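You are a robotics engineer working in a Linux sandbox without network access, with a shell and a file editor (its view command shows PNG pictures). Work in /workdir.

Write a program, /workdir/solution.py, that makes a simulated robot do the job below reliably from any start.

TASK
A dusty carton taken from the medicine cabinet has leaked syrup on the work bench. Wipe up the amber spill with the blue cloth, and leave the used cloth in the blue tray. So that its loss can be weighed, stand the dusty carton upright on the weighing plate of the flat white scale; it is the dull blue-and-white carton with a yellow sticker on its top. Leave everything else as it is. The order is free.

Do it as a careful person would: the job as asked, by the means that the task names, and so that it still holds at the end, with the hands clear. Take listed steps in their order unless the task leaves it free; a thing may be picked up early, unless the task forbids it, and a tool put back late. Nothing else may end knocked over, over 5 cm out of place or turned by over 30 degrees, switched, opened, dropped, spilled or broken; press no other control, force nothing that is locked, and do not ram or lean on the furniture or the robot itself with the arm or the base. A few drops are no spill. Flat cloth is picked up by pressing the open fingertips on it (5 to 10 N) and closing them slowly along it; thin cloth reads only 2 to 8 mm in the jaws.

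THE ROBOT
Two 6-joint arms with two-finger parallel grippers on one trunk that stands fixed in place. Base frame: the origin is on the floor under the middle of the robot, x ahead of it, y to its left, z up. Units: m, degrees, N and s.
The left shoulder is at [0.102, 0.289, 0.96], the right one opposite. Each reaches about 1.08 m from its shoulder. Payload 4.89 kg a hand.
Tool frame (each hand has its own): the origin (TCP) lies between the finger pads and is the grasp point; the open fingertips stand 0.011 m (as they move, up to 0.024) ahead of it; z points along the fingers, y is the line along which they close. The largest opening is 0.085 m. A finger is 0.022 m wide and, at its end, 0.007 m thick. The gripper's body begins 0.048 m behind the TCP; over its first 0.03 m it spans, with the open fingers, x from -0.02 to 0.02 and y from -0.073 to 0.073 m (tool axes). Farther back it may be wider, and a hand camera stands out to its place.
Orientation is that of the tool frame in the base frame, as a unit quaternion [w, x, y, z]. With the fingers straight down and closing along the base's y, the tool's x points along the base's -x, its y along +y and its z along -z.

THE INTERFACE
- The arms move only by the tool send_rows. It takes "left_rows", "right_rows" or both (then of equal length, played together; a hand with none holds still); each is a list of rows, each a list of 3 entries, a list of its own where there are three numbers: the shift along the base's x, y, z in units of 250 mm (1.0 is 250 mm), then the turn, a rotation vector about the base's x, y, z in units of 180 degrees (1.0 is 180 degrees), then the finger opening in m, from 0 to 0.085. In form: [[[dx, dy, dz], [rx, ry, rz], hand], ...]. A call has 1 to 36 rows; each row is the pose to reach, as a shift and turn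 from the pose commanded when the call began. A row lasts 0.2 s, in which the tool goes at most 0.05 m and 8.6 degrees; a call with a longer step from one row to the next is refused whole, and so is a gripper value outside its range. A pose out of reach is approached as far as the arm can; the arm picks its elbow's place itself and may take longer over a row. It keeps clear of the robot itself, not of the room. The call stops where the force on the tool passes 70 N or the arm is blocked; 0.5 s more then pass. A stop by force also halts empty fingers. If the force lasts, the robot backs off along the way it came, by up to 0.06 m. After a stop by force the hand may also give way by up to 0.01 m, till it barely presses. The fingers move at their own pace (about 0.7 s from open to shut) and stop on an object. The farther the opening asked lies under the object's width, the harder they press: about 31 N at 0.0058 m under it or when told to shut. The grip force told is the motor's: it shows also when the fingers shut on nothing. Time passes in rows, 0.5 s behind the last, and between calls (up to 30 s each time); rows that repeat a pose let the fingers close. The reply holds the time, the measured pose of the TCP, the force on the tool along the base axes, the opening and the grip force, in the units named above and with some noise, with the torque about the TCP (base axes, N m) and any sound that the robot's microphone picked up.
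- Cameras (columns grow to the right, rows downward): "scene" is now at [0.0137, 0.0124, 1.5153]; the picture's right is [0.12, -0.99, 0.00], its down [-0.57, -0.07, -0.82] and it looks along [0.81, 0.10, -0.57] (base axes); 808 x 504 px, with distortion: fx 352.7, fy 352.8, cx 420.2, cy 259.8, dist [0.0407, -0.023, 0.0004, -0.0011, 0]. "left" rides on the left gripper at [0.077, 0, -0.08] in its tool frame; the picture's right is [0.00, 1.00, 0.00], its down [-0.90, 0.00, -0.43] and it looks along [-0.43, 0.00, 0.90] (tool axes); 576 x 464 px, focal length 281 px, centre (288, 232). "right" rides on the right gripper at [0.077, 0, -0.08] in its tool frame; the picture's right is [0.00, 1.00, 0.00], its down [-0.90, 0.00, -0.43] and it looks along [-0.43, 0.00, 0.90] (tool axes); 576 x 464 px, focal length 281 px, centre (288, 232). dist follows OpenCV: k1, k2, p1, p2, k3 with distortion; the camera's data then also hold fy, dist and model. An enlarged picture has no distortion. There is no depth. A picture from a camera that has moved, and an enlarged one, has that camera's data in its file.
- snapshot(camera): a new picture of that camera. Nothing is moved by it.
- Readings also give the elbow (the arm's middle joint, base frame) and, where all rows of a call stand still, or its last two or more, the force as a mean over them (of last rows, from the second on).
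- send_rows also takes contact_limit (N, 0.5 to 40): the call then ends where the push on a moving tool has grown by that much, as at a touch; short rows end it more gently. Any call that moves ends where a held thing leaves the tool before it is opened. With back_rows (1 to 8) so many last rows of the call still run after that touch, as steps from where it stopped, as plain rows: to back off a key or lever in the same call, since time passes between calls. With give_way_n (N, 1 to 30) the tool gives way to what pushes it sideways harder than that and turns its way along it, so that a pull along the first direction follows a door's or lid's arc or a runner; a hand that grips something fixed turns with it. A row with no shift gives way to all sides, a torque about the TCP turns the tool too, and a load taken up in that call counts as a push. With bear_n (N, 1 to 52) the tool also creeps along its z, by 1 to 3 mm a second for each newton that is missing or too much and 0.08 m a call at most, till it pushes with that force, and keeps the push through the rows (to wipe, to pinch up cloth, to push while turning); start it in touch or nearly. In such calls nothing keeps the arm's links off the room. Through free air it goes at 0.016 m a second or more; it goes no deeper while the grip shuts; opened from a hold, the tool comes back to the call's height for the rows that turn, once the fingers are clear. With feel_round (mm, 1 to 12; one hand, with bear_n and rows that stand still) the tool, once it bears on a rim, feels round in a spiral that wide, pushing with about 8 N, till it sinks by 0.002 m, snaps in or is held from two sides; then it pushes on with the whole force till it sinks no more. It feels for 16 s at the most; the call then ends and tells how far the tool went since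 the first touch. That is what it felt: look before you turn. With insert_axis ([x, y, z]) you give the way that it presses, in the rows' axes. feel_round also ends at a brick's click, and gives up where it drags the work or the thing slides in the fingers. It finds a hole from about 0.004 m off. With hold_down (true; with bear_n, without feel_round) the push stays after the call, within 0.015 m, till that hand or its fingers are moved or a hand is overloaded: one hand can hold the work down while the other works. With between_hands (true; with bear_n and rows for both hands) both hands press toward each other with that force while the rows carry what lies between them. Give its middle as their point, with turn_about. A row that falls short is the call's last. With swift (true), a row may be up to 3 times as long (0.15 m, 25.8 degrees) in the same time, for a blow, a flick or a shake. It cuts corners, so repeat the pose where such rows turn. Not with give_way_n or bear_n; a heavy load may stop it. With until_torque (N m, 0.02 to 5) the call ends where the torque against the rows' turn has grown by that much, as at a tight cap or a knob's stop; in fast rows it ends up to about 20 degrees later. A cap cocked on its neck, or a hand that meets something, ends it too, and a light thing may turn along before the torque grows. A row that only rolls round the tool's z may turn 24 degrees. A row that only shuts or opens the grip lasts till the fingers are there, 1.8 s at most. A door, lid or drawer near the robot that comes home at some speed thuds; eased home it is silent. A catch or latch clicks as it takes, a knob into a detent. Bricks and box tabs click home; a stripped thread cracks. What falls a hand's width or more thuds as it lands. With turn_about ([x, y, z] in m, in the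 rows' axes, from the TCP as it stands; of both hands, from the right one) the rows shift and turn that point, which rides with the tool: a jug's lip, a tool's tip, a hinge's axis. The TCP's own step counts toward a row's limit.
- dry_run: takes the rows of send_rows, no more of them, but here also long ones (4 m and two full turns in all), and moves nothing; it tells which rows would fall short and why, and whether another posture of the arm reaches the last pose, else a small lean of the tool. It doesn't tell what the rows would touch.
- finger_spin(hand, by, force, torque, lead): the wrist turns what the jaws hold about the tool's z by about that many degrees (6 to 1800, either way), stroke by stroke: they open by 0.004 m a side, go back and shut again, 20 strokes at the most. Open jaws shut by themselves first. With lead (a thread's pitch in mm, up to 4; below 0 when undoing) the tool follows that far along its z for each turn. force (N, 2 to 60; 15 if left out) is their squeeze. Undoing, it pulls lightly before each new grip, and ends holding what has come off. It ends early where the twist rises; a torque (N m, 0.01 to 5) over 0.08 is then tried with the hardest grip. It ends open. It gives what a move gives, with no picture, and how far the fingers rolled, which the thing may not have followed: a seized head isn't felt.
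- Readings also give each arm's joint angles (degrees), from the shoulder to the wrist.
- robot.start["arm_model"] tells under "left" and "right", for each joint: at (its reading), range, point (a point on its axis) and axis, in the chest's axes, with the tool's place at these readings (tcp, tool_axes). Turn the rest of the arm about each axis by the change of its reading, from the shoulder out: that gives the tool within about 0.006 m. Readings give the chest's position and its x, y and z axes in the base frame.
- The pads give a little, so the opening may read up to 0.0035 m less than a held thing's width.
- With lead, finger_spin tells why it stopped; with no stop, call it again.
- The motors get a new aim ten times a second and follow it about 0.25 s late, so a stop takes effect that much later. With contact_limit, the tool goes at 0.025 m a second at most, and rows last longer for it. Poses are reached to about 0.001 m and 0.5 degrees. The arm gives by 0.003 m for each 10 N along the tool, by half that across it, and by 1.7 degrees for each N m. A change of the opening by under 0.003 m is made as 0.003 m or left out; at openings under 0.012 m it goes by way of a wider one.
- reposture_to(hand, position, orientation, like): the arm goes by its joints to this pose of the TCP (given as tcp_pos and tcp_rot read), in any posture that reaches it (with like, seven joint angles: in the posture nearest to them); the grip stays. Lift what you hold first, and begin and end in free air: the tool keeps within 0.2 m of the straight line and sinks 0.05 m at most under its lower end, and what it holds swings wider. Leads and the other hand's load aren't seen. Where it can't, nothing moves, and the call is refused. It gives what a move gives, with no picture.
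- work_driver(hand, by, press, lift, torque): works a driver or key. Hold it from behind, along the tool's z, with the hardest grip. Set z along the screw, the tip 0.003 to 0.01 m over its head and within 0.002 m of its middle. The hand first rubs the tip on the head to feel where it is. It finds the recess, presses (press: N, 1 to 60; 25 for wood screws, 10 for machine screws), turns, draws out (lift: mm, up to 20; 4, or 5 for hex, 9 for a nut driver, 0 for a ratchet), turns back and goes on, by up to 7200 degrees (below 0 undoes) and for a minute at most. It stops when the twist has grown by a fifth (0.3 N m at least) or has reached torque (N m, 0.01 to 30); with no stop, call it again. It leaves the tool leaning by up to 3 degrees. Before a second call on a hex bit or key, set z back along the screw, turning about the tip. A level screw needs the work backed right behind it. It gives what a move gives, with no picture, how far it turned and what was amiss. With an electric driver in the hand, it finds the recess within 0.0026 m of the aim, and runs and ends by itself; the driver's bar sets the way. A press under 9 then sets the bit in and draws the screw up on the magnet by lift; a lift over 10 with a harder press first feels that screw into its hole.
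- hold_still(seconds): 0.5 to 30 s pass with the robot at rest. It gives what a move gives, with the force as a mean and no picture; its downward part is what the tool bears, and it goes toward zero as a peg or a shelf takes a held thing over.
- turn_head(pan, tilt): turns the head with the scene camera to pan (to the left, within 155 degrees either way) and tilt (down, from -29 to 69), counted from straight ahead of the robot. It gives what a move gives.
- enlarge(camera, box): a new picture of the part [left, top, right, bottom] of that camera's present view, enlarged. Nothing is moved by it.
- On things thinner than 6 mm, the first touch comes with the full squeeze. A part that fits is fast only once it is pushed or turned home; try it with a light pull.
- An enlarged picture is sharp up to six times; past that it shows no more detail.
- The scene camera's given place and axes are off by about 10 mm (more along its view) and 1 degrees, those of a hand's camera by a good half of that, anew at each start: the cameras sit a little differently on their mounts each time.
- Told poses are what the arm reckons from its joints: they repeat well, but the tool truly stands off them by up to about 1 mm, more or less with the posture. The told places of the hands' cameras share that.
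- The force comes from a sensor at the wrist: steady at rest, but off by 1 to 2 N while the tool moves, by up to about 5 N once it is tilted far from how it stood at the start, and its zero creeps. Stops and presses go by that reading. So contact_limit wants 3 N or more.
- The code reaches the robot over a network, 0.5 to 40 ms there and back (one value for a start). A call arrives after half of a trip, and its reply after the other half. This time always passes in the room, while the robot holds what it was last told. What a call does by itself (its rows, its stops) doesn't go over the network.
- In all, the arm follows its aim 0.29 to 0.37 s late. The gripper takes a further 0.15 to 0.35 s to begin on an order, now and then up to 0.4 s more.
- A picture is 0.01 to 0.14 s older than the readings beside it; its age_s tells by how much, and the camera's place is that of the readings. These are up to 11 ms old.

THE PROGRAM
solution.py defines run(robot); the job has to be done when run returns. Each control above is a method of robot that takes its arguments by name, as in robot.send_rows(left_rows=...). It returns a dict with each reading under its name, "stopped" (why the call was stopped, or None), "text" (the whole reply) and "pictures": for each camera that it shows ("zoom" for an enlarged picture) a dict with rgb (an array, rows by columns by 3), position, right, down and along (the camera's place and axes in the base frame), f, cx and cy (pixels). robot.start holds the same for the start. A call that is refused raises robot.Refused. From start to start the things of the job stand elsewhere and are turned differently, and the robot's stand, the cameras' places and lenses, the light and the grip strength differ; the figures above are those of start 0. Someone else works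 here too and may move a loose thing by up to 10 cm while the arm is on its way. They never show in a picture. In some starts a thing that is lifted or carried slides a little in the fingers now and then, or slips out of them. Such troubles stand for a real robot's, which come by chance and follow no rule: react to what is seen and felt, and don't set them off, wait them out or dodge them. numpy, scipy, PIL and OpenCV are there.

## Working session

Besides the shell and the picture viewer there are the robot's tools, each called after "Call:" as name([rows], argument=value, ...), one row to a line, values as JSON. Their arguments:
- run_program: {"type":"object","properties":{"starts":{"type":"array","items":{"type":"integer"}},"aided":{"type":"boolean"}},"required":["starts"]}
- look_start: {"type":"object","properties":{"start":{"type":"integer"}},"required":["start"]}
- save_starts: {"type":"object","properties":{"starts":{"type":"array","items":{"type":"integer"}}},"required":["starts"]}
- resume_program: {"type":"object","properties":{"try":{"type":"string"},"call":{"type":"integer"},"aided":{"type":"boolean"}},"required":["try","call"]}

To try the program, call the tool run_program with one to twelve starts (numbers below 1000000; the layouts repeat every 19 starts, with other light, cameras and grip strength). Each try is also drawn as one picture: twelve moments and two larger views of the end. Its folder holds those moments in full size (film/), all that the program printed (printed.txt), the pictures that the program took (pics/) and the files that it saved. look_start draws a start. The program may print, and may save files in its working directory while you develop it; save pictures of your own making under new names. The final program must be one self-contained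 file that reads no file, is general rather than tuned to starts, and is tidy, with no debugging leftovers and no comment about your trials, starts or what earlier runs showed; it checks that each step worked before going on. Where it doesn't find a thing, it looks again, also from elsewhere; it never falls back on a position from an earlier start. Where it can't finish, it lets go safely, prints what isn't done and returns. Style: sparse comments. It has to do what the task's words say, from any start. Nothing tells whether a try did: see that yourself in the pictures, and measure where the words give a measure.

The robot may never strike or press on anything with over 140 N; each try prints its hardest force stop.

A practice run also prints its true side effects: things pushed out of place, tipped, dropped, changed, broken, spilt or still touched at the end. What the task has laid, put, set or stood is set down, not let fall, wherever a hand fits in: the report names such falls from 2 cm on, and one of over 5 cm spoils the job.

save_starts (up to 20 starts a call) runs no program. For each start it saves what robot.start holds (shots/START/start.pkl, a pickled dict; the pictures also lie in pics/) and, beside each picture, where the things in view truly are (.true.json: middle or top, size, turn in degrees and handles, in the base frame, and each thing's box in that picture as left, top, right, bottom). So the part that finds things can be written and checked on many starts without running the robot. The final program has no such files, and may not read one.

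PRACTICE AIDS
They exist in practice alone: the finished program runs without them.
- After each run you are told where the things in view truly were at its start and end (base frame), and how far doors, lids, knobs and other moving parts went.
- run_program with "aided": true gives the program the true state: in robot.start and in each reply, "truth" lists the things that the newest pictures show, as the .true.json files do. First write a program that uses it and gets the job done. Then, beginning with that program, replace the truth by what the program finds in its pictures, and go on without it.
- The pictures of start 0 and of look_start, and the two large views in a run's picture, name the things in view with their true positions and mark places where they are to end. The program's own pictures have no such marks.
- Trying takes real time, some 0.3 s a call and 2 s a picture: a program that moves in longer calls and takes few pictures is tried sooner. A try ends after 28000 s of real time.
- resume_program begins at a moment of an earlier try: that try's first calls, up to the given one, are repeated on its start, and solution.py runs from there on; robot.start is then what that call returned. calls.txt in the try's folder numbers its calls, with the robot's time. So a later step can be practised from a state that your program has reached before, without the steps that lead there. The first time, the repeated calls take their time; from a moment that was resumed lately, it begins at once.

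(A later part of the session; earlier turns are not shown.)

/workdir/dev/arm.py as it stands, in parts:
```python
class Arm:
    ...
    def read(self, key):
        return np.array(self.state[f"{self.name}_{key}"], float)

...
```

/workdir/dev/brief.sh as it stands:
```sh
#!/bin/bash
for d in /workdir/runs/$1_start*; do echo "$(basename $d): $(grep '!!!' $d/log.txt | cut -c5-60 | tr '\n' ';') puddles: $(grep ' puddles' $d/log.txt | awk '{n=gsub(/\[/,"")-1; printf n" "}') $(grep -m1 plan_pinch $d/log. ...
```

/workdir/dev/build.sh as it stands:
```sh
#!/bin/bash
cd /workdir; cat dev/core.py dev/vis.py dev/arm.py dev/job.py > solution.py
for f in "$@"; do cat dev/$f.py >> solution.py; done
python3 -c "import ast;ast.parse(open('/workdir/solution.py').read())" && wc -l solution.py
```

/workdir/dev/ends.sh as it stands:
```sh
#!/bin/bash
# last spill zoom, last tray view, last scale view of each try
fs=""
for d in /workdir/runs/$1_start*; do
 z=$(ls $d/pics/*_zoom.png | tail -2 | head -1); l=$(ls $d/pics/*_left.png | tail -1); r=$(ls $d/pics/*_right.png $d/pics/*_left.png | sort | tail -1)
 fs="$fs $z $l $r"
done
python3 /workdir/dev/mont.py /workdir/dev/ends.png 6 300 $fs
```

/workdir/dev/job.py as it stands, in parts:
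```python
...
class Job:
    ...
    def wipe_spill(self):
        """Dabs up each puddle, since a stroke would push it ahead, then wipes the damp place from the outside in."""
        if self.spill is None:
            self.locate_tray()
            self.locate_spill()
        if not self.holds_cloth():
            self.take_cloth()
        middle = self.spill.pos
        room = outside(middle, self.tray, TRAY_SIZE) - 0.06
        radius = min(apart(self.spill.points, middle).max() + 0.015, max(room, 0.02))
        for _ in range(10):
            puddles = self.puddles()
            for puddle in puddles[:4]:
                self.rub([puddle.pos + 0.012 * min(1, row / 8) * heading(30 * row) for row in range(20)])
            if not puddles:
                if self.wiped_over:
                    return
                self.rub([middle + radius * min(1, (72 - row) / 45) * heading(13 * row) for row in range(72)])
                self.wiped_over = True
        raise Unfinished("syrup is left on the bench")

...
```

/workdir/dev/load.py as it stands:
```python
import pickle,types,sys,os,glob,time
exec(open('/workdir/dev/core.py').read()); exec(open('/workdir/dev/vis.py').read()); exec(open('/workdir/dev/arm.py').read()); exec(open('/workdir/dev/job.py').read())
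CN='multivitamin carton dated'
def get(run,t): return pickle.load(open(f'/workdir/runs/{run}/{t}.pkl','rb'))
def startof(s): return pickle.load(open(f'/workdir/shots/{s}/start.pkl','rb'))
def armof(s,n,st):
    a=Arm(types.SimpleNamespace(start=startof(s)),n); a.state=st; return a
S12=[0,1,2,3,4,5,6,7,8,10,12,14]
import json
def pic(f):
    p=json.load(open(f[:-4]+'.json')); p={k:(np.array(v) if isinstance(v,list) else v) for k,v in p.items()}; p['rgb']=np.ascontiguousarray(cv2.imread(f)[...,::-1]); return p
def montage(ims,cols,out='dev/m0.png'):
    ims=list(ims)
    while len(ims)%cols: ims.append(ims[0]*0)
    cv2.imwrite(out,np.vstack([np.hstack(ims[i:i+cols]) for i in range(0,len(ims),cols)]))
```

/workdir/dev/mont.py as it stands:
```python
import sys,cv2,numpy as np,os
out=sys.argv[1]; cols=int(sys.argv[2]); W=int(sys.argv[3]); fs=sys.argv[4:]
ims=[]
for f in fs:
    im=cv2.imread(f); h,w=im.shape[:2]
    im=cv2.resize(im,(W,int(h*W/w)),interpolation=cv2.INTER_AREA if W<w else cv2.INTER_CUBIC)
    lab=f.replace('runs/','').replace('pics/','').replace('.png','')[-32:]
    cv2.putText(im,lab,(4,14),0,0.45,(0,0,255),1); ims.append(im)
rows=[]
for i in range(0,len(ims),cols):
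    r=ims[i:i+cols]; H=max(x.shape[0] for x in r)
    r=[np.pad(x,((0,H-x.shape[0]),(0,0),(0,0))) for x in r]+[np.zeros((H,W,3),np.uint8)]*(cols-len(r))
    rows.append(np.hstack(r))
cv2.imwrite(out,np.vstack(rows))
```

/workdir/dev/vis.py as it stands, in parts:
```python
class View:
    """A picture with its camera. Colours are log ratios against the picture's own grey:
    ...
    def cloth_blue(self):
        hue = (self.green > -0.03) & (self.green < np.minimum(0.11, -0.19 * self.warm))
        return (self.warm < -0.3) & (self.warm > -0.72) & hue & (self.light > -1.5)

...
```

```bash
cd /workdir; dev/brief.sh 009; for d in runs/009_*; do echo $d $(cat $d/printed.txt); grep -E 'INJECT|DROP|plan_pinch|bear_n.: 6|find_cloth|!!!' $d/log.txt | cut -c1-130; done; dev/ends.sh 009
```

```text
009_start152: Retry the cloth slipped; puddles: 1 3 3 3 1 1 1 0 0  tool(-16,20)] w 0.007
009_start153: Retry the cloth slipped; puddles: 1 3 0 0  tool(-15,35)] w 0.0047
009_start157: Retry the cloth slipped; puddles: 1 2 0 0  tool(-3,25)] w 0.0068
009_start160:  puddles: 1 3 0 0  tool(-13,15)] w 0.006
runs/009_start152
INJECT at 2
    find_cloth A([0.995 0.151] n5687)
    find_cloth A([1.    0.159] n5382)
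    plan_pinch [[1.01  0.159 0.81 ], tool(-16,20)]
    find_cloth A([1.001 0.158] n5371)
 62  103.1 l 14 {'bear_n': 6} [1.0074, 0.1601, 0.8281] F [-0.7, 0.8, 6.0] w 0.007  
DROP
!!! Retry the cloth slipped
    find_cloth A([0.948 0.183] n4107)
    find_cloth A([0.943 0.189] n3596)
    plan_pinch [[0.943 0.189 0.81 ], tool(-15,5)]
    find_cloth A([0.945 0.189] n3586)
 76  136.0 l 14 {'bear_n': 6} [0.943, 0.1895, 0.8269] F [-0.7, 0.1, 7.4] w 0.0064  
    find_cloth A([0.769 0.434] n1278)
runs/009_start153
INJECT at 9
    find_cloth A([1.049 0.155] n5907)
    find_cloth A([1.049 0.158] n5346)
    plan_pinch [[1.059 0.158 0.81 ], tool(-15,35)]
    find_cloth A([1.055 0.153] n5999)
 54   88.2 l 14 {'bear_n': 6} [1.0562, 0.1583, 0.8267] F [1.9, -1.9, 9.3] w 0.0047  
DROP
!!! Retry the cloth slipped
    find_cloth A([0.819 0.338] n3558)
    find_cloth A([0.79 0.32] n4008)
    plan_pinch [[0.77 0.35 0.81], tool(-8,-0)]
    find_cloth A([0.81  0.308] n5078)
 77  137.4 l 14 {'bear_n': 6} [0.7711, 0.3494, 0.8296] F [-0.1, 0.2, 6.3] w 0.0061  
    find_cloth A([0.77  0.404] n2482)
runs/009_start157
INJECT at 4
    find_cloth A([0.997 0.106] n5673)
    find_cloth A([1.    0.108] n5347)
    plan_pinch [[1.    0.108 0.81 ], tool(-3,25)]
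    find_cloth A([1.    0.106] n5463)
 56   89.6 l 14 {'bear_n': 6} [0.9974, 0.1089, 0.8269] F [1.7, 0.3, 6.7] w 0.0068  
DROP
!!! Retry the cloth slipped
    find_cloth A([0.769 0.073] n3975)
    find_cloth A([0.77  0.074] n3746)
    plan_pinch [[0.77  0.074 0.81 ], tool(-26,-0)]
    find_cloth A([0.772 0.072] n3797)
 73  126.5 l 14 {'bear_n': 6} [0.7717, 0.0749, 0.8258] F [1.8, 0.5, 6.4] w 0.008  
    find_cloth A([0.754 0.373] n2435)
runs/009_start160
INJECT at 6
    find_cloth A([0.99  0.206] n5561)
    find_cloth A([0.997 0.208] n5271)
    plan_pinch [[0.997 0.208 0.81 ], tool(-13,15)]
    find_cloth A([0.999 0.208] n5272)
 66  111.9 l 14 {'bear_n': 6} [0.9956, 0.2083, 0.8275] F [-1.3, -1.1, 6.9] w 0.006  
DROP
    find_cloth A([0.775 0.481] n2508)
```

View /workdir/dev/ends.png

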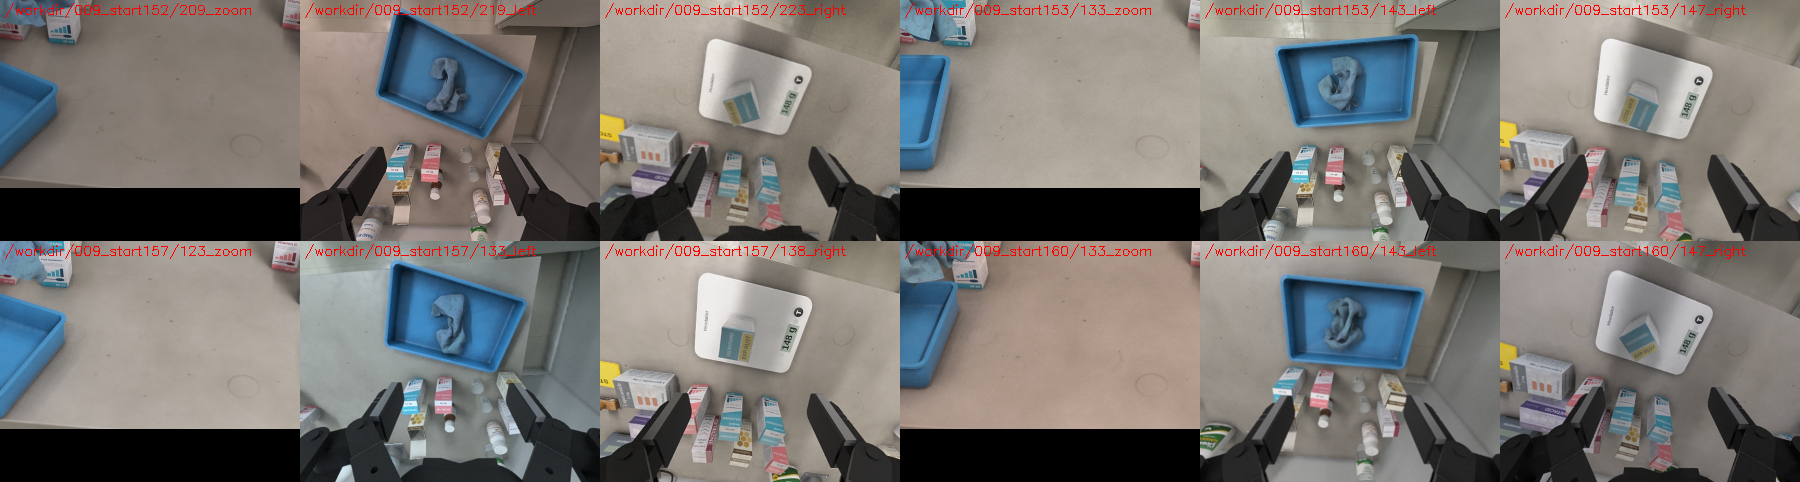

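```bash
cd /workdir; grep -E 'puddles|bear_n|contact_limit.: 5' runs/009_start152/log.txt | tail -50 | cut -c1-140 | grep -v 'contact_limit' ; ls runs/009_start152/pics/*zoom.png | tail -10 | head -9 > /tmp/z; python3 dev/mont.py dev/m0.png 3 500 $(cat /tmp/z); python3 - <<'EOF'
exec(open('/workdir/dev/load.py').read())
ims=[]
for d in sorted(glob.glob('/workdir/runs/00[89]_*')):
    f=sorted(glob.glob(d+'/pics/*_left.png'))[-1]; p=pic(f); v=View(p)
    im=p['rgb'][...,::-1].copy(); im[v.cloth_blue()]=(0,0,255); ims.append(cv2.resize(im[20:330,100:480],None,fx=.8,fy=.8))
montage(ims,6,'dev/m1.png')
EOF
```

```text
 62  103.1 l 14 {'bear_n': 6} [1.0074, 0.1601, 0.8281] F [-0.7, 0.8, 6.0] w 0.007  
 76  136.0 l 14 {'bear_n': 6} [0.943, 0.1895, 0.8269] F [-0.7, 0.1, 7.4] w 0.0064  
    puddles [A([0.771 0.11 ] n4257)]
 84  153.7 l 20 {'bear_n': 8} [0.7605, 0.1041, 0.8263] F [0.6, 4.1, 9.4] w 0.0045  
    puddles [A([0.777 0.081] n1101), A([0.761 0.14 ] n580), A([0.798 0.145] n24)]
 92  171.2 l 20 {'bear_n': 8} [0.7674, 0.0759, 0.8259] F [0.4, 3.8, 8.3] w 0.0045  
 97  183.2 l 20 {'bear_n': 8} [0.7519, 0.1356, 0.8262] F [0.6, 4.7, 9.8] w 0.0045  
102  195.2 l 20 {'bear_n': 8} [0.7879, 0.1402, 0.826] F [-0.2, 4.3, 9.8] w 0.0045  
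    puddles [A([0.781 0.058] n289), A([0.774 0.116] n184), A([0.748 0.158] n125)]
110  212.6 l 20 {'bear_n': 8} [0.7714, 0.0532, 0.826] F [0.6, 4.2, 7.3] w 0.0045  
115  224.7 l 20 {'bear_n': 8} [0.7638, 0.1117, 0.8261] F [0.3, 4.0, 8.9] w 0.0045  
120  236.7 l 20 {'bear_n': 8} [0.738, 0.1528, 0.8261] F [0.3, 4.6, 8.1] w 0.0045  
    puddles [A([0.777 0.086] n162), A([0.765 0.139] n35), A([0.735 0.176] n23)]
128  254.0 l 20 {'bear_n': 8} [0.7672, 0.0821, 0.826] F [-0.1, 4.5, 9.1] w 0.0045  
133  266.0 l 20 {'bear_n': 8} [0.7547, 0.1351, 0.826] F [0.5, 3.7, 8.2] w 0.0045  
138  278.0 l 20 {'bear_n': 8} [0.7244, 0.1708, 0.826] F [0.8, 4.0, 8.7] w 0.0045  
    puddles [A([0.762 0.113] n58)]
146  295.1 l 20 {'bear_n': 8} [0.7522, 0.1089, 0.826] F [1.3, 3.8, 7.1] w 0.0045  
    puddles [A([0.751 0.13 ] n35)]
154  312.3 l 20 {'bear_n': 8} [0.7409, 0.1247, 0.8258] F [1.0, 4.4, 7.9] w 0.0045  
    puddles [A([0.742 0.152] n8)]
162  329.4 l 20 {'bear_n': 8} [0.7323, 0.1483, 0.8261] F [0.8, 4.4, 10.0] w 0.0045  
    puddles []
170  349.7 l 36 {'bear_n': 8} [0.7679, 0.1585, 0.8259] F [4.5, 0.3, 8.8] w 0.0045  
171  357.6 l 36 {'bear_n': 8} [0.7666, 0.109, 0.826] F [-2.9, 1.8, 7.8] w 0.0045  
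    puddles []
```

View /workdir/dev/m0.png

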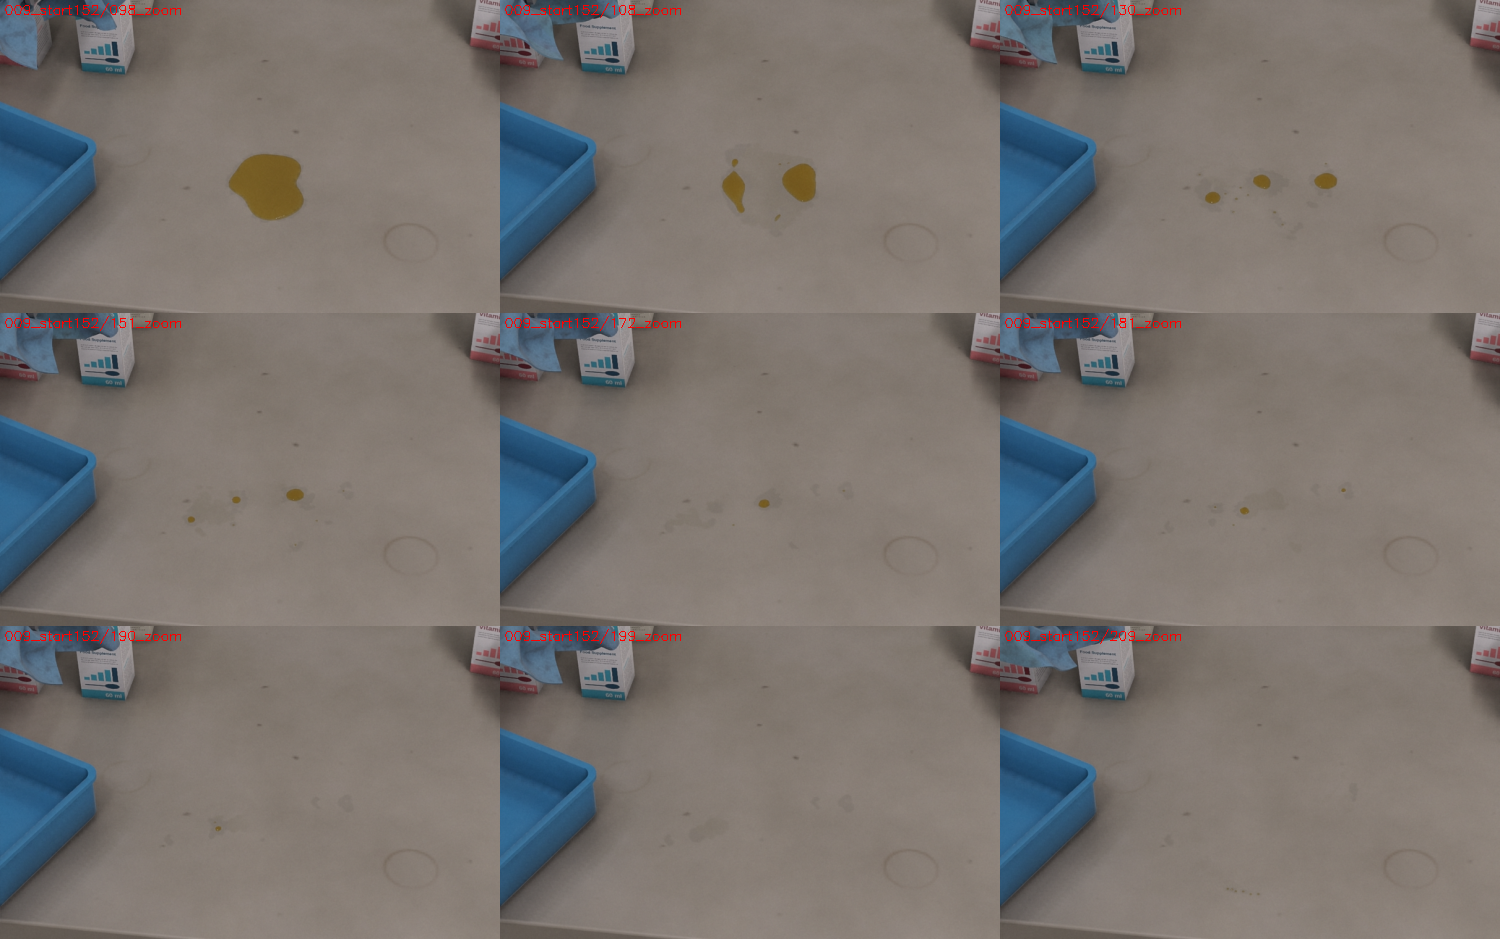

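View /workdir/dev/m1.png

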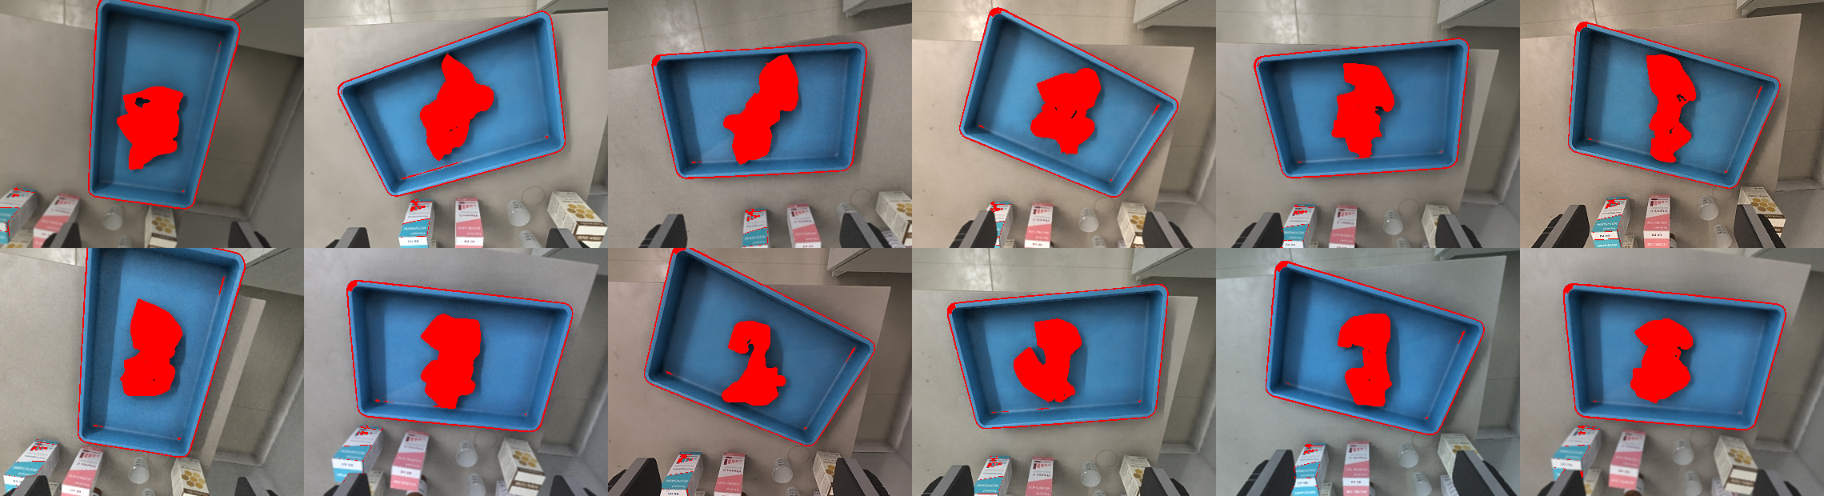

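```bash
cd /workdir; sed -i 's/        for _ in range(10):\n            puddles/X/' dev/job.py; python3 - <<'EOF'
p='/workdir/dev/job.py'; s=open(p).read()
s=s.replace("for _ in range(10):\n            puddles","for _ in range(15):\n            puddles")
open(p,'w').write(s)
EOF
dev/build.sh debug
```

```text
839 solution.py
```

Call:
run_program(starts=[2002,3071,4118,5263,6377,7409,8555,9681,10723,11874,12936,14057])

```text
start 2002: the program ran to its end; ended at 220 s after 114 calls; force stops 0; side effects: none; picture: runs/010_start2002/film.png
truly, at the start (base frame, m): cleaning cloth middle [1.009, 0.202, 0.81], its own corners [[1.099, 0.152, 0.804], [0.96, 0.12, 0.801], [0.896, 0.239, 0.801], [1.063, 0.294, 0.801]], 51% lying open; blue stock tray middle [0.726, 0.49, 0.825], turned -168.0 degrees; multivitamin carton dated 01/27 middle [0.854, 0.069, 0.855], turned -125.0 degrees; bench scale pan top [0.74, -0.198, 0.818], turned 180.0 degrees; bench scale tare button middle [0.685, -0.094, 0.819], slid to -0.0 (shut 0.0, open 0.002); bench scale middle [0.74, -0.18, 0.809], turned 180.0 degrees; multivitamin carton flap middle [0.94, 0.35, 0.911], turned to -0.0 degrees (shut 0.0, open 170.0)
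truly, at the end (base frame, m): cleaning cloth middle [0.731, 0.478, 0.819], its own corners [[0.769, 0.501, 0.805], [0.685, 0.471, 0.805], [0.694, 0.424, 0.805], [0.725, 0.499, 0.805]], 22% lying open; blue stock tray middle [0.726, 0.49, 0.825], turned -168.0 degrees; multivitamin carton dated 01/27 middle [0.74, -0.2, 0.873], turned -125.0 degrees; bench scale pan top [0.74, -0.198, 0.818], turned -180.0 degrees
truly, parts that move: bench scale tare button slides from 0 (shut) to 2 (open) mm: -0 at the start, -0 to -0 on the way, -0 at the end; multivitamin carton flap turns from 0 (shut) to 170 (open) degrees: -0 at the start, -0 to -0 on the way, -0 at the end; middle bench drawer slides from 0 (shut) to 320 (open) mm: 0 at the start, 0 to 0 on the way, 0 at the end; vitamin C syrup carton flap turns from 0 (shut) to 170 (open) degrees: -0 at the start, -0 to -0 on the way, -0 at the end; cough syrup carton flap turns from 0 (shut) to 170 (open) degrees: 125 at the start, 125 to 125 on the way, 125 at the end; spray bottle trigger turns from 0 (shut) to 20 (open) degrees: -0 at the start, -0 to -0 on the way, -0 at the end; left bench drawer slides from 0 (shut) to 320 (open) mm: 0 at the start, 0 to 0 on the way, 0 at the end; hand rub pump slides from 0 (shut) to 13 (open) mm: -0 at the start, -0 to -0 on the way, -0 at the end

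start 3071: the program ran to its end; ended at 211 s after 109 calls; force stops 0; side effects: none; picture: runs/010_start3071/film.png
truly, at the start (base frame, m): cleaning cloth middle [1.059, 0.152, 0.81], its own corners [[1.149, 0.102, 0.804], [1.01, 0.07, 0.801], [0.947, 0.188, 0.801], [1.113, 0.244, 0.801]], 51% lying open; blue stock tray middle [0.754, 0.432, 0.825], turned 171.0 degrees; multivitamin carton dated 01/27 middle [0.943, -0.038, 0.855], turned 70.0 degrees; bench scale pan top [0.79, -0.248, 0.818], turned 180.0 degrees; bench scale tare button middle [0.735, -0.144, 0.819], slid to -0.0 (shut 0.0, open 0.002); bench scale middle [0.79, -0.23, 0.809], turned 180.0 degrees
truly, at the end (base frame, m): cleaning cloth middle [0.76, 0.438, 0.816], its own corners [[0.804, 0.484, 0.805], [0.72, 0.418, 0.805], [0.687, 0.38, 0.814], [0.742, 0.471, 0.805]], 31% lying open; blue stock tray middle [0.754, 0.432, 0.825], turned 171.0 degrees; multivitamin carton dated 01/27 middle [0.791, -0.251, 0.873], turned 70.0 degrees; bench scale pan top [0.79, -0.248, 0.818], turned 180.0 degrees
truly, parts that move: bench scale tare button slides from 0 (shut) to 2 (open) mm: -0 at the start, -0 to -0 on the way, -0 at the end; middle bench drawer slides from 0 (shut) to 320 (open) mm: 0 at the start, 0 to 0 on the way, 0 at the end; spray bottle trigger turns from 0 (shut) to 20 (open) degrees: -0 at the start, -0 to -0 on the way, -0 at the end; multivitamin carton flap turns from 0 (shut) to 170 (open) degrees: -0 at the start, -0 to -0 on the way, -0 at the end; vitamin C syrup carton flap turns from 0 (shut) to 170 (open) degrees: -0 at the start, -0 to -0 on the way, -0 at the end; cough syrup carton flap turns from 0 (shut) to 170 (open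) degrees: 125 at the start, 125 to 125 on the way, 125 at the end; left bench drawer slides from 0 (shut) to 320 (open) mm: 0 at the start, 0 to 0 on the way, 0 at the end; hand rub pump slides from 0 (shut) to 13 (open) mm: -0 at the start, -0 to -0 on the way, -0 at the end

start 4118: the program ran to its end; ended at 204 s after 107 calls; force stops 0; side effects: none; picture: runs/010_start4118/film.png
truly, at the start (base frame, m): cleaning cloth middle [1.059, 0.102, 0.81], its own corners [[1.149, 0.052, 0.804], [1.01, 0.02, 0.801], [0.947, 0.138, 0.801], [1.113, 0.194, 0.801]], 51% lying open; blue stock tray middle [0.76, 0.394, 0.825], turned 10.0 degrees; multivitamin carton dated 01/27 middle [0.806, -0.111, 0.855], turned -30.0 degrees; bench scale pan top [0.79, -0.298, 0.818], turned 180.0 degrees; bench scale tare button middle [0.735, -0.194, 0.819], slid to -0.0 (shut 0.0, open 0.002); bench scale middle [0.79, -0.28, 0.809], turned 180.0 degrees; vitamin C syrup carton flap middle [0.99, 0.34, 0.915], turned to -0.0 degrees (shut 0.0, open 170.0); vitamin C syrup carton middle [0.982, -0.37, 0.857], turned -79.0 degrees; multivitamin carton middle [0.99, -0.28, 0.855], turned -86.0 degrees; multivitamin carton flap middle [0.99, 0.25, 0.911], turned to -0.0 degrees (shut 0.0, open 170.0); multivitamin carton middle [0.985, -0.19, 0.855], turned -97.0 degrees
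truly, at the end (base frame, m): cleaning cloth middle [0.756, 0.383, 0.819], its own corners [[0.803, 0.427, 0.806], [0.707, 0.376, 0.807], [0.682, 0.337, 0.805], [0.727, 0.416, 0.806]], 23% lying open; blue stock tray middle [0.76, 0.394, 0.825], turned 10.0 degrees; multivitamin carton dated 01/27 middle [0.79, -0.3, 0.873], turned -29.0 degrees; bench scale pan top [0.79, -0.298, 0.818], turned 180.0 degrees
truly, parts that move: bench scale tare button slides from 0 (shut) to 2 (open) mm: -0 at the start, -0 to -0 on the way, -0 at the end; vitamin C syrup carton flap turns from 0 (shut) to 170 (open) degrees: -0 at the start, -0 to -0 on the way, -0 at the end; multivitamin carton flap turns from 0 (shut) to 170 (open) degrees: -0 at the start, -0 to -0 on the way, -0 at the end; middle bench drawer slides from 0 (shut) to 320 (open) mm: 0 at the start, 0 to 0 on the way, 0 at the end; cough syrup carton flap turns from 0 (shut) to 170 (open) degrees: 125 at the start, 125 to 125 on the way, 125 at the end; left bench drawer slides from 0 (shut) to 320 (open) mm: 0 at the start, 0 to 0 on the way, 0 at the end; spray bottle trigger turns from 0 (shut) to 20 (open) degrees: -0 at the start, -0 to -0 on the way, -0 at the end

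start 5263: the program ran to its end; ended at 232 s after 123 calls; force stops 0; side effects: none; picture: runs/010_start5263/film.png
truly, at the start (base frame, m): cleaning cloth middle [1.009, 0.152, 0.81], its own corners [[1.099, 0.102, 0.804], [0.96, 0.07, 0.801], [0.897, 0.188, 0.801], [1.063, 0.244, 0.801]], 51% lying open; blue stock tray middle [0.72, 0.435, 0.825], turned 157.0 degrees; multivitamin carton dated 01/27 middle [0.658, 0.131, 0.855], turned 33.0 degrees; bench scale pan top [0.74, -0.248, 0.818], turned 180.0 degrees; bench scale tare button middle [0.685, -0.144, 0.819], slid to -0.0 (shut 0.0, open 0.002); bench scale middle [0.74, -0.23, 0.809], turned 180.0 degrees; multivitamin carton middle [0.935, -0.14, 0.855], turned -97.0 degrees; multivitamin carton middle [0.94, -0.23, 0.855], turned -86.0 degrees; vitamin C syrup carton middle [0.932, -0.32, 0.857], turned -79.0 degrees
truly, at the end (base frame, m): cleaning cloth middle [0.732, 0.432, 0.819], its own corners [[0.786, 0.44, 0.805], [0.692, 0.43, 0.806], [0.703, 0.37, 0.808], [0.741, 0.456, 0.805]], 22% lying open; blue stock tray middle [0.72, 0.435, 0.825], turned 157.0 degrees; multivitamin carton dated 01/27 middle [0.739, -0.248, 0.873], turned 34.0 degrees; bench scale pan top [0.74, -0.248, 0.818], turned 180.0 degrees
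truly, parts that move: bench scale tare button slides from 0 (shut) to 2 (open) mm: -0 at the start, -0 to -0 on the way, -0 at the end; middle bench drawer slides from 0 (shut) to 320 (open) mm: 0 at the start, 0 to 0 on the way, 0 at the end; multivitamin carton flap turns from 0 (shut) to 170 (open) degrees: -0 at the start, -0 to -0 on the way, -0 at the end; vitamin C syrup carton flap turns from 0 (shut) to 170 (open) degrees: -0 at the start, -0 to -0 on the way, -0 at the end; left bench drawer slides from 0 (shut) to 320 (open) mm: 0 at the start, 0 to 0 on the way, 0 at the end; cough syrup carton flap turns from 0 (shut) to 170 (open) degrees: 125 at the start, 125 to 125 on the way, 125 at the end; spray bottle trigger turns from 0 (shut) to 20 (open) degrees: -0 at the start, -0 to -0 on the way, -0 at the end; hand rub pump slides from 0 (shut) to 13 (open) mm: -0 at the start, -0 to -0 on the way, -0 at the end

start 6377: the program ran to its end; ended at 227 s after 114 calls; force stops 0; side effects: none; picture: runs/010_start6377/film.png
truly, at the start (base frame, m): cleaning cloth middle [1.059, 0.152, 0.81], its own corners [[1.149, 0.102, 0.804], [1.01, 0.07, 0.801], [0.947, 0.188, 0.801], [1.113, 0.244, 0.801]], 51% lying open; blue stock tray middle [0.754, 0.432, 0.825], turned 171.0 degrees; multivitamin carton dated 01/27 middle [0.943, -0.038, 0.855], turned 70.0 degrees; bench scale pan top [0.79, -0.248, 0.818], turned 180.0 degrees; bench scale tare button middle [0.735, -0.144, 0.819], slid to -0.0 (shut 0.0, open 0.002); bench scale middle [0.79, -0.23, 0.809], turned 180.0 degrees
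truly, at the end (base frame, m): cleaning cloth middle [0.763, 0.428, 0.818], its own corners [[0.796, 0.484, 0.805], [0.726, 0.406, 0.81], [0.747, 0.363, 0.815], [0.747, 0.45, 0.805]], 24% lying open; blue stock tray middle [0.754, 0.432, 0.825], turned 171.0 degrees; multivitamin carton dated 01/27 middle [0.789, -0.247, 0.873], turned 71.0 degrees; bench scale pan top [0.79, -0.248, 0.818], turned 180.0 degrees
truly, parts that move: bench scale tare button slides from 0 (shut) to 2 (open) mm: -0 at the start, -0 to -0 on the way, -0 at the end; middle bench drawer slides from 0 (shut) to 320 (open) mm: 0 at the start, 0 to 0 on the way, 0 at the end; spray bottle trigger turns from 0 (shut) to 20 (open) degrees: -0 at the start, -0 to -0 on the way, -0 at the end; multivitamin carton flap turns from 0 (shut) to 170 (open) degrees: -0 at the start, -0 to -0 on the way, -0 at the end; vitamin C syrup carton flap turns from 0 (shut) to 170 (open) degrees: -0 at the start, -0 to -0 on the way, -0 at the end; cough syrup carton flap turns from 0 (shut) to 170 (open) degrees: 125 at the start, 125 to 125 on the way, 125 at the end; left bench drawer slides from 0 (shut) to 320 (open) mm: 0 at the start, 0 to 0 on the way, 0 at the end; hand rub pump slides from 0 (shut) to 13 (open) mm: -0 at the start, -0 to -0 on the way, -0 at the end

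start 7409: the program ran to its end; ended at 205 s after 106 calls; force stops 0; side effects: none; picture: runs/010_start7409/film.png
truly, at the start (base frame, m): cleaning cloth middle [1.009, 0.152, 0.81], its own corners [[1.099, 0.102, 0.804], [0.96, 0.07, 0.801], [0.897, 0.188, 0.801], [1.063, 0.244, 0.801]], 51% lying open; blue stock tray middle [0.714, 0.338, 0.825], turned -5.0 degrees; multivitamin carton dated 01/27 middle [0.638, 0.036, 0.855], turned 24.0 degrees; bench scale pan top [0.74, -0.248, 0.818], turned 180.0 degrees; bench scale tare button middle [0.685, -0.144, 0.819], slid to -0.0 (shut 0.0, open 0.002); bench scale middle [0.74, -0.23, 0.809], turned 180.0 degrees
truly, at the end (base frame, m): cleaning cloth middle [0.719, 0.344, 0.819], its own corners [[0.752, 0.279, 0.808], [0.696, 0.363, 0.805], [0.664, 0.286, 0.812], [0.747, 0.394, 0.805]], 26% lying open; blue stock tray middle [0.714, 0.338, 0.825], turned -5.0 degrees; multivitamin carton dated 01/27 middle [0.739, -0.248, 0.873], turned 24.0 degrees; bench scale pan top [0.74, -0.248, 0.818], turned 180.0 degrees
truly, parts that move: bench scale tare button slides from 0 (shut) to 2 (open) mm: -0 at the start, -0 to -0 on the way, -0 at the end; middle bench drawer slides from 0 (shut) to 320 (open) mm: 0 at the start, 0 to 0 on the way, 0 at the end; multivitamin carton flap turns from 0 (shut) to 170 (open) degrees: -0 at the start, -0 to -0 on the way, -0 at the end; left bench drawer slides from 0 (shut) to 320 (open) mm: 0 at the start, 0 to 0 on the way, 0 at the end; vitamin C syrup carton flap turns from 0 (shut) to 170 (open) degrees: -0 at the start, -0 to -0 on the way, -0 at the end; cough syrup carton flap turns from 0 (shut) to 170 (open) degrees: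 125 at the start, 125 to 125 on the way, 125 at the end; spray bottle trigger turns from 0 (shut) to 20 (open) degrees: -0 at the start, -0 to -0 on the way, -0 at the end; hand rub pump slides from 0 (shut) to 13 (open) mm: -0 at the start, -0 to -0 on the way, -0 at the end

start 8555: the program ran to its end; ended at 254 s after 140 calls; force stops 0; side effects: none; picture: runs/010_start8555/film.png
truly, at the start (base frame, m): cleaning cloth middle [1.009, 0.102, 0.81], its own corners [[1.099, 0.052, 0.804], [0.96, 0.02, 0.801], [0.897, 0.138, 0.801], [1.063, 0.194, 0.801]], 51% lying open; blue stock tray middle [0.743, 0.374, 0.825], turned 161.0 degrees; multivitamin carton dated 01/27 middle [0.864, -0.083, 0.855], turned -178.0 degrees; bench scale pan top [0.74, -0.298, 0.818], turned 180.0 degrees; bench scale tare button middle [0.685, -0.194, 0.819], slid to -0.0 (shut 0.0, open 0.002); bench scale middle [0.74, -0.28, 0.809], turned 180.0 degrees; multivitamin carton flap middle [0.94, 0.25, 0.911], turned to -0.0 degrees (shut 0.0, open 170.0); multivitamin carton middle [0.935, -0.19, 0.855], turned -97.0 degrees; opened multivitamin carton middle [0.94, 0.25, 0.855], turned -90.0 degrees; multivitamin carton middle [0.94, -0.28, 0.855], turned -86.0 degrees; opened vitamin C syrup carton middle [0.94, 0.34, 0.857], turned -94.0 degrees; vitamin C syrup carton middle [0.932, -0.37, 0.857], turned -79.0 degrees; left bench drawer middle [0.816, 0.278, 0.678], slid to 0.0 (shut 0.0, open 0.32)
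truly, at the end (base frame, m): cleaning cloth middle [0.745, 0.372, 0.817], its own corners [[0.809, 0.355, 0.805], [0.717, 0.394, 0.805], [0.647, 0.375, 0.818], [0.754, 0.404, 0.805]], 27% lying open; blue stock tray middle [0.743, 0.374, 0.825], turned 161.0 degrees; multivitamin carton dated 01/27 middle [0.739, -0.3, 0.873], turned 180.0 degrees; bench scale pan top [0.74, -0.298, 0.818], turned 180.0 degrees
truly, parts that move: bench scale tare button slides from 0 (shut) to 2 (open) mm: -0 at the start, -0 to -0 on the way, -0 at the end; multivitamin carton flap turns from 0 (shut) to 170 (open) degrees: -0 at the start, -0 to -0 on the way, -0 at the end; left bench drawer slides from 0 (shut) to 320 (open) mm: 0 at the start, 0 to 0 on the way, 0 at the end; middle bench drawer slides from 0 (shut) to 320 (open) mm: 0 at the start, 0 to 0 on the way, 0 at the end; spray bottle trigger turns from 0 (shut) to 20 (open) degrees: -0 at the start, -0 to -0 on the way, -0 at the end; vitamin C syrup carton flap turns from 0 (shut) to 170 (open) degrees: -0 at the start, -0 to -0 on the way, -0 at the end; cough syrup carton flap turns from 0 (shut) to 170 (open) degrees: 125 at the start, 125 to 125 on the way, 125 at the end; hand rub pump slides from 0 (shut) to 13 (open) mm: -0 at the start, -0 to -0 on the way, -0 at the end

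start 9681: the program ran to its end; ended at 237 s after 126 calls; force stops 0; side effects: none; picture: runs/010_start9681/film.png
truly, at the start (base frame, m): cleaning cloth middle [1.009, 0.102, 0.81], its own corners [[1.099, 0.052, 0.804], [0.96, 0.02, 0.801], [0.897, 0.138, 0.801], [1.063, 0.194, 0.801]], 51% lying open; blue stock tray middle [0.693, 0.341, 0.825], turned -176.0 degrees; multivitamin carton dated 01/27 middle [0.888, -0.055, 0.855], turned -94.0 degrees; bench scale pan top [0.74, -0.298, 0.818], turned 180.0 degrees; bench scale middle [0.74, -0.28, 0.809], turned 180.0 degrees; bench scale tare button middle [0.685, -0.194, 0.819], slid to -0.0 (shut 0.0, open 0.002); vitamin C syrup carton middle [0.932, -0.37, 0.857], turned -79.0 degrees; multivitamin carton middle [0.94, -0.28, 0.855], turned -86.0 degrees; multivitamin carton middle [0.935, -0.19, 0.855], turned -97.0 degrees; capsule box middle [0.935, -0.49, 0.826], turned -176.0 degrees; allergy syrup carton middle [1.035, -0.33, 0.853], turned -82.0 degrees; cough syrup carton middle [1.03, -0.24, 0.853], turned -93.0 degrees; middle bench drawer middle [0.815, -0.19, 0.678], slid to 0.0 (shut 0.0, open 0.32); vitamin C syrup carton middle [1.03, -0.15, 0.857], turned -102.0 degrees; antacid box middle [1.04, -0.46, 0.835], turned -90.0 degrees
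truly, at the end (base frame, m): cleaning cloth middle [0.703, 0.353, 0.819], its own corners [[0.772, 0.354, 0.805], [0.654, 0.361, 0.806], [0.602, 0.335, 0.805], [0.704, 0.378, 0.805]], 25% lying open; blue stock tray middle [0.693, 0.341, 0.825], turned -176.0 degrees; multivitamin carton dated 01/27 middle [0.738, -0.295, 0.873], turned -93.0 degrees; bench scale pan top [0.74, -0.298, 0.818], turned 180.0 degrees
truly, parts that move: bench scale tare button slides from 0 (shut) to 2 (open) mm: -0 at the start, -0 to -0 on the way, -0 at the end; middle bench drawer slides from 0 (shut) to 320 (open) mm: 0 at the start, 0 to 0 on the way, 0 at the end; multivitamin carton flap turns from 0 (shut) to 170 (open) degrees: -0 at the start, -0 to -0 on the way, -0 at the end; spray bottle trigger turns from 0 (shut) to 20 (open) degrees: -0 at the start, -0 to -0 on the way, -0 at the end; vitamin C syrup carton flap turns from 0 (shut) to 170 (open) degrees: -0 at the start, -0 to -0 on the way, -0 at the end; cough syrup carton flap turns from 0 (shut) to 170 (open) degrees: 125 at the start, 125 to 125 on the way, 125 at the end; left bench drawer slides from 0 (shut) to 320 (open) mm: 0 at the start, 0 to 0 on the way, 0 at the end; hand rub pump slides from 0 (shut) to 13 (open) mm: -0 at the start, -0 to -0 on the way, -0 at the end

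start 10723: the program ran to its end; ended at 204 s after 109 calls; force stops 0; side effects: none; picture: runs/010_start10723/film.png
truly, at the start (base frame, m): cleaning cloth middle [1.009, 0.202, 0.81], its own corners [[1.099, 0.152, 0.804], [0.96, 0.12, 0.801], [0.896, 0.239, 0.801], [1.063, 0.294, 0.801]], 51% lying open; blue stock tray middle [0.726, 0.49, 0.825], turned -168.0 degrees; multivitamin carton dated 01/27 middle [0.854, 0.069, 0.855], turned -125.0 degrees; bench scale pan top [0.74, -0.198, 0.818], turned 180.0 degrees; bench scale tare button middle [0.685, -0.094, 0.819], slid to -0.0 (shut 0.0, open 0.002); bench scale middle [0.74, -0.18, 0.809], turned 180.0 degrees; multivitamin carton flap middle [0.94, 0.35, 0.911], turned to -0.0 degrees (shut 0.0, open 170.0)
truly, at the end (base frame, m): cleaning cloth middle [0.734, 0.497, 0.818], its own corners [[0.773, 0.519, 0.805], [0.691, 0.484, 0.805], [0.639, 0.466, 0.805], [0.743, 0.511, 0.805]], 24% lying open; blue stock tray middle [0.726, 0.49, 0.825], turned -168.0 degrees; multivitamin carton dated 01/27 middle [0.741, -0.2, 0.873], turned -125.0 degrees; bench scale pan top [0.74, -0.198, 0.818], turned 180.0 degrees
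truly, parts that move: bench scale tare button slides from 0 (shut) to 2 (open) mm: -0 at the start, -0 to -0 on the way, -0 at the end; multivitamin carton flap turns from 0 (shut) to 170 (open) degrees: -0 at the start, -0 to -0 on the way, -0 at the end; middle bench drawer slides from 0 (shut) to 320 (open) mm: 0 at the start, 0 to 0 on the way, 0 at the end; spray bottle trigger turns from 0 (shut) to 20 (open) degrees: -0 at the start, -0 to -0 on the way, -0 at the end; vitamin C syrup carton flap turns from 0 (shut) to 170 (open) degrees: -0 at the start, -0 to -0 on the way, -0 at the end; cough syrup carton flap turns from 0 (shut) to 170 (open) degrees: 125 at the start, 125 to 125 on the way, 125 at the end; left bench drawer slides from 0 (shut) to 320 (open) mm: 0 at the start, 0 to 0 on the way, 0 at the end; hand rub pump slides from 0 (shut) to 13 (open) mm: -0 at the start, -0 to -0 on the way, -0 at the end

start 11874: the program ran to its end; ended at 212 s after 114 calls; force stops 0; side effects: none; picture: runs/010_start11874/film.png
truly, at the start (base frame, m): cleaning cloth middle [1.009, 0.152, 0.81], its own corners [[1.099, 0.102, 0.804], [0.96, 0.07, 0.801], [0.897, 0.188, 0.801], [1.063, 0.244, 0.801]], 51% lying open; blue stock tray middle [0.714, 0.338, 0.825], turned -5.0 degrees; multivitamin carton dated 01/27 middle [0.638, 0.036, 0.855], turned 24.0 degrees; bench scale pan top [0.74, -0.248, 0.818], turned 180.0 degrees; bench scale tare button middle [0.685, -0.144, 0.819], slid to -0.0 (shut 0.0, open 0.002); vitamin C syrup carton flap middle [0.94, 0.39, 0.915], turned to -0.0 degrees (shut 0.0, open 170.0); multivitamin carton flap middle [0.94, 0.3, 0.911], turned to -0.0 degrees (shut 0.0, open 170.0);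 bench scale middle [0.74, -0.23, 0.809], turned 180.0 degrees; opened vitamin C syrup carton middle [0.94, 0.39, 0.857], turned -94.0 degrees; opened multivitamin carton middle [0.94, 0.3, 0.855], turned -90.0 degrees; dosing cup middle [0.94, 0.49, 0.821], turned -90.0 degrees; expired cough syrup carton middle [0.935, 0.585, 0.853], turned -96.0 degrees; lid middle [1.04, 0.4, 0.892], turned -90.0 degrees; left bench drawer middle [0.816, 0.328, 0.678], slid to 0.0 (shut 0.0, open 0.32)
truly, at the end (base frame, m): cleaning cloth middle [0.723, 0.329, 0.816], its own corners [[0.79, 0.311, 0.805], [0.685, 0.337, 0.805], [0.625, 0.368, 0.806], [0.737, 0.356, 0.805]], 28% lying open; blue stock tray middle [0.714, 0.338, 0.825], turned -5.0 degrees; multivitamin carton dated 01/27 middle [0.742, -0.248, 0.873], turned 25.0 degrees; bench scale pan top [0.74, -0.248, 0.818], turned 180.0 degrees
truly, parts that move: bench scale tare button slides from 0 (shut) to 2 (open) mm: -0 at the start, -0 to -0 on the way, -0 at the end; vitamin C syrup carton flap turns from 0 (shut) to 170 (open) degrees: -0 at the start, -0 to -0 on the way, -0 at the end; multivitamin carton flap turns from 0 (shut) to 170 (open) degrees: -0 at the start, -0 to -0 on the way, -0 at the end; left bench drawer slides from 0 (shut) to 320 (open) mm: 0 at the start, 0 to 0 on the way, 0 at the end; middle bench drawer slides from 0 (shut) to 320 (open) mm: 0 at the start, 0 to 0 on the way, 0 at the end; cough syrup carton flap turns from 0 (shut) to 170 (open) degrees: 125 at the start, 125 to 125 on the way, 125 at the end; spray bottle trigger turns from 0 (shut) to 20 (open) degrees: -0 at the start, -0 to -0 on the way, -0 at the end; hand rub pump slides from 0 (shut) to 13 (open) mm: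 -0 at the start, -0 to -0 on the way, -0 at the end

start 12936: the program ran to its end; ended at 221 s after 114 calls; force stops 0; side effects: none; picture: runs/010_start12936/film.png
truly, at the start (base frame, m): cleaning cloth middle [1.009, 0.152, 0.81], its own corners [[1.099, 0.102, 0.804], [0.96, 0.07, 0.801], [0.896, 0.189, 0.801], [1.063, 0.244, 0.801]], 51% lying open; blue stock tray middle [0.727, 0.537, 0.825], turned 91.0 degrees; multivitamin carton dated 01/27 middle [0.907, 0.004, 0.855], turned -50.0 degrees; bench scale pan top [0.74, -0.248, 0.818], turned 180.0 degrees; bench scale tare button middle [0.685, -0.144, 0.819], slid to -0.0 (shut 0.0, open 0.002); vitamin C syrup carton flap middle [0.94, 0.39, 0.915], turned to -0.0 degrees (shut 0.0, open 170.0); multivitamin carton flap middle [0.94, 0.3, 0.911], turned to -0.0 degrees (shut 0.0, open 170.0)
truly, at the end (base frame, m): cleaning cloth middle [0.734, 0.538, 0.816], its own corners [[0.804, 0.535, 0.805], [0.689, 0.508, 0.805], [0.621, 0.55, 0.805], [0.733, 0.585, 0.805]], 32% lying open; blue stock tray middle [0.727, 0.537, 0.825], turned 91.0 degrees; multivitamin carton dated 01/27 middle [0.741, -0.245, 0.873], turned -50.0 degrees; bench scale pan top [0.74, -0.248, 0.818], turned 180.0 degrees
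truly, parts that move: bench scale tare button slides from 0 (shut) to 2 (open) mm: -0 at the start, -0 to -0 on the way, -0 at the end; vitamin C syrup carton flap turns from 0 (shut) to 170 (open) degrees: -0 at the start, -0 to -0 on the way, -0 at the end; multivitamin carton flap turns from 0 (shut) to 170 (open) degrees: -0 at the start, -0 to -0 on the way, -0 at the end; middle bench drawer slides from 0 (shut) to 320 (open) mm: 0 at the start, 0 to 0 on the way, 0 at the end; spray bottle trigger turns from 0 (shut) to 20 (open) degrees: -0 at the start, -0 to -0 on the way, -0 at the end; cough syrup carton flap turns from 0 (shut) to 170 (open) degrees: 125 at the start, 125 to 125 on the way, 125 at the end; left bench drawer slides from 0 (shut) to 320 (open) mm: 0 at the start, 0 to 0 on the way, 0 at the end; hand rub pump slides from 0 (shut) to 13 (open) mm: -0 at the start, -0 to -0 on the way, -0 at the end

start 14057: the program ran to its end; ended at 247 s after 137 calls; force stops 0; side effects: bench cloth on the floor; picture: runs/010_start14057/film.png
truly, at the start (base frame, m): cleaning cloth middle [1.009, 0.152, 0.81], its own corners [[1.099, 0.102, 0.804], [0.96, 0.07, 0.801], [0.897, 0.188, 0.801], [1.063, 0.244, 0.801]], 51% lying open; blue stock tray middle [0.727, 0.537, 0.825], turned 91.0 degrees; multivitamin carton dated 01/27 middle [0.907, 0.004, 0.855], turned -51.0 degrees; bench scale pan top [0.74, -0.248, 0.818], turned 180.0 degrees; bench scale tare button middle [0.685, -0.144, 0.819], slid to -0.0 (shut 0.0, open 0.002); bench scale middle [0.74, -0.23, 0.809], turned 180.0 degrees; multivitamin carton middle [0.94, -0.23, 0.855], turned -86.0 degrees; multivitamin carton middle [0.935, -0.14, 0.855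], turned -97.0 degrees; vitamin C syrup carton middle [0.932, -0.32, 0.857], turned -79.0 degrees
truly, at the end (base frame, m): cleaning cloth middle [0.603, 0.545, 0.012], its own corners [[0.564, 0.548, 0.011], [0.665, 0.466, 0.001], [0.623, 0.58, 0.036], [0.581, 0.63, 0.011]], 35% lying open; blue stock tray middle [0.736, 0.537, 0.825], turned 91.0 degrees; multivitamin carton dated 01/27 middle [0.742, -0.245, 0.873], turned -50.0 degrees; bench scale pan top [0.74, -0.248, 0.818], turned 180.0 degrees
truly, parts that move: bench scale tare button slides from 0 (shut) to 2 (open) mm: -0 at the start, -0 to -0 on the way, -0 at the end; middle bench drawer slides from 0 (shut) to 320 (open) mm: 0 at the start, 0 to 0 on the way, 0 at the end; multivitamin carton flap turns from 0 (shut) to 170 (open) degrees: -0 at the start, -0 to -0 on the way, -0 at the end; spray bottle trigger turns from 0 (shut) to 20 (open) degrees: -0 at the start, -0 to -0 on the way, -0 at the end; vitamin C syrup carton flap turns from 0 (shut) to 170 (open) degrees: -0 at the start, -0 to -0 on the way, -0 at the end; cough syrup carton flap turns from 0 (shut) to 170 (open) degrees: 125 at the start, 125 to 125 on the way, 125 at the end; left bench drawer slides from 0 (shut) to 320 (open) mm: 0 at the start, 0 to 0 on the way, 0 at the end; hand rub pump slides from 0 (shut) to 13 (open) mm: -0 at the start, -0 to -0 on the way, -0 at the end
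Not done: leaving the cloth in the tray (the cloth is nowhere to be seen).
```

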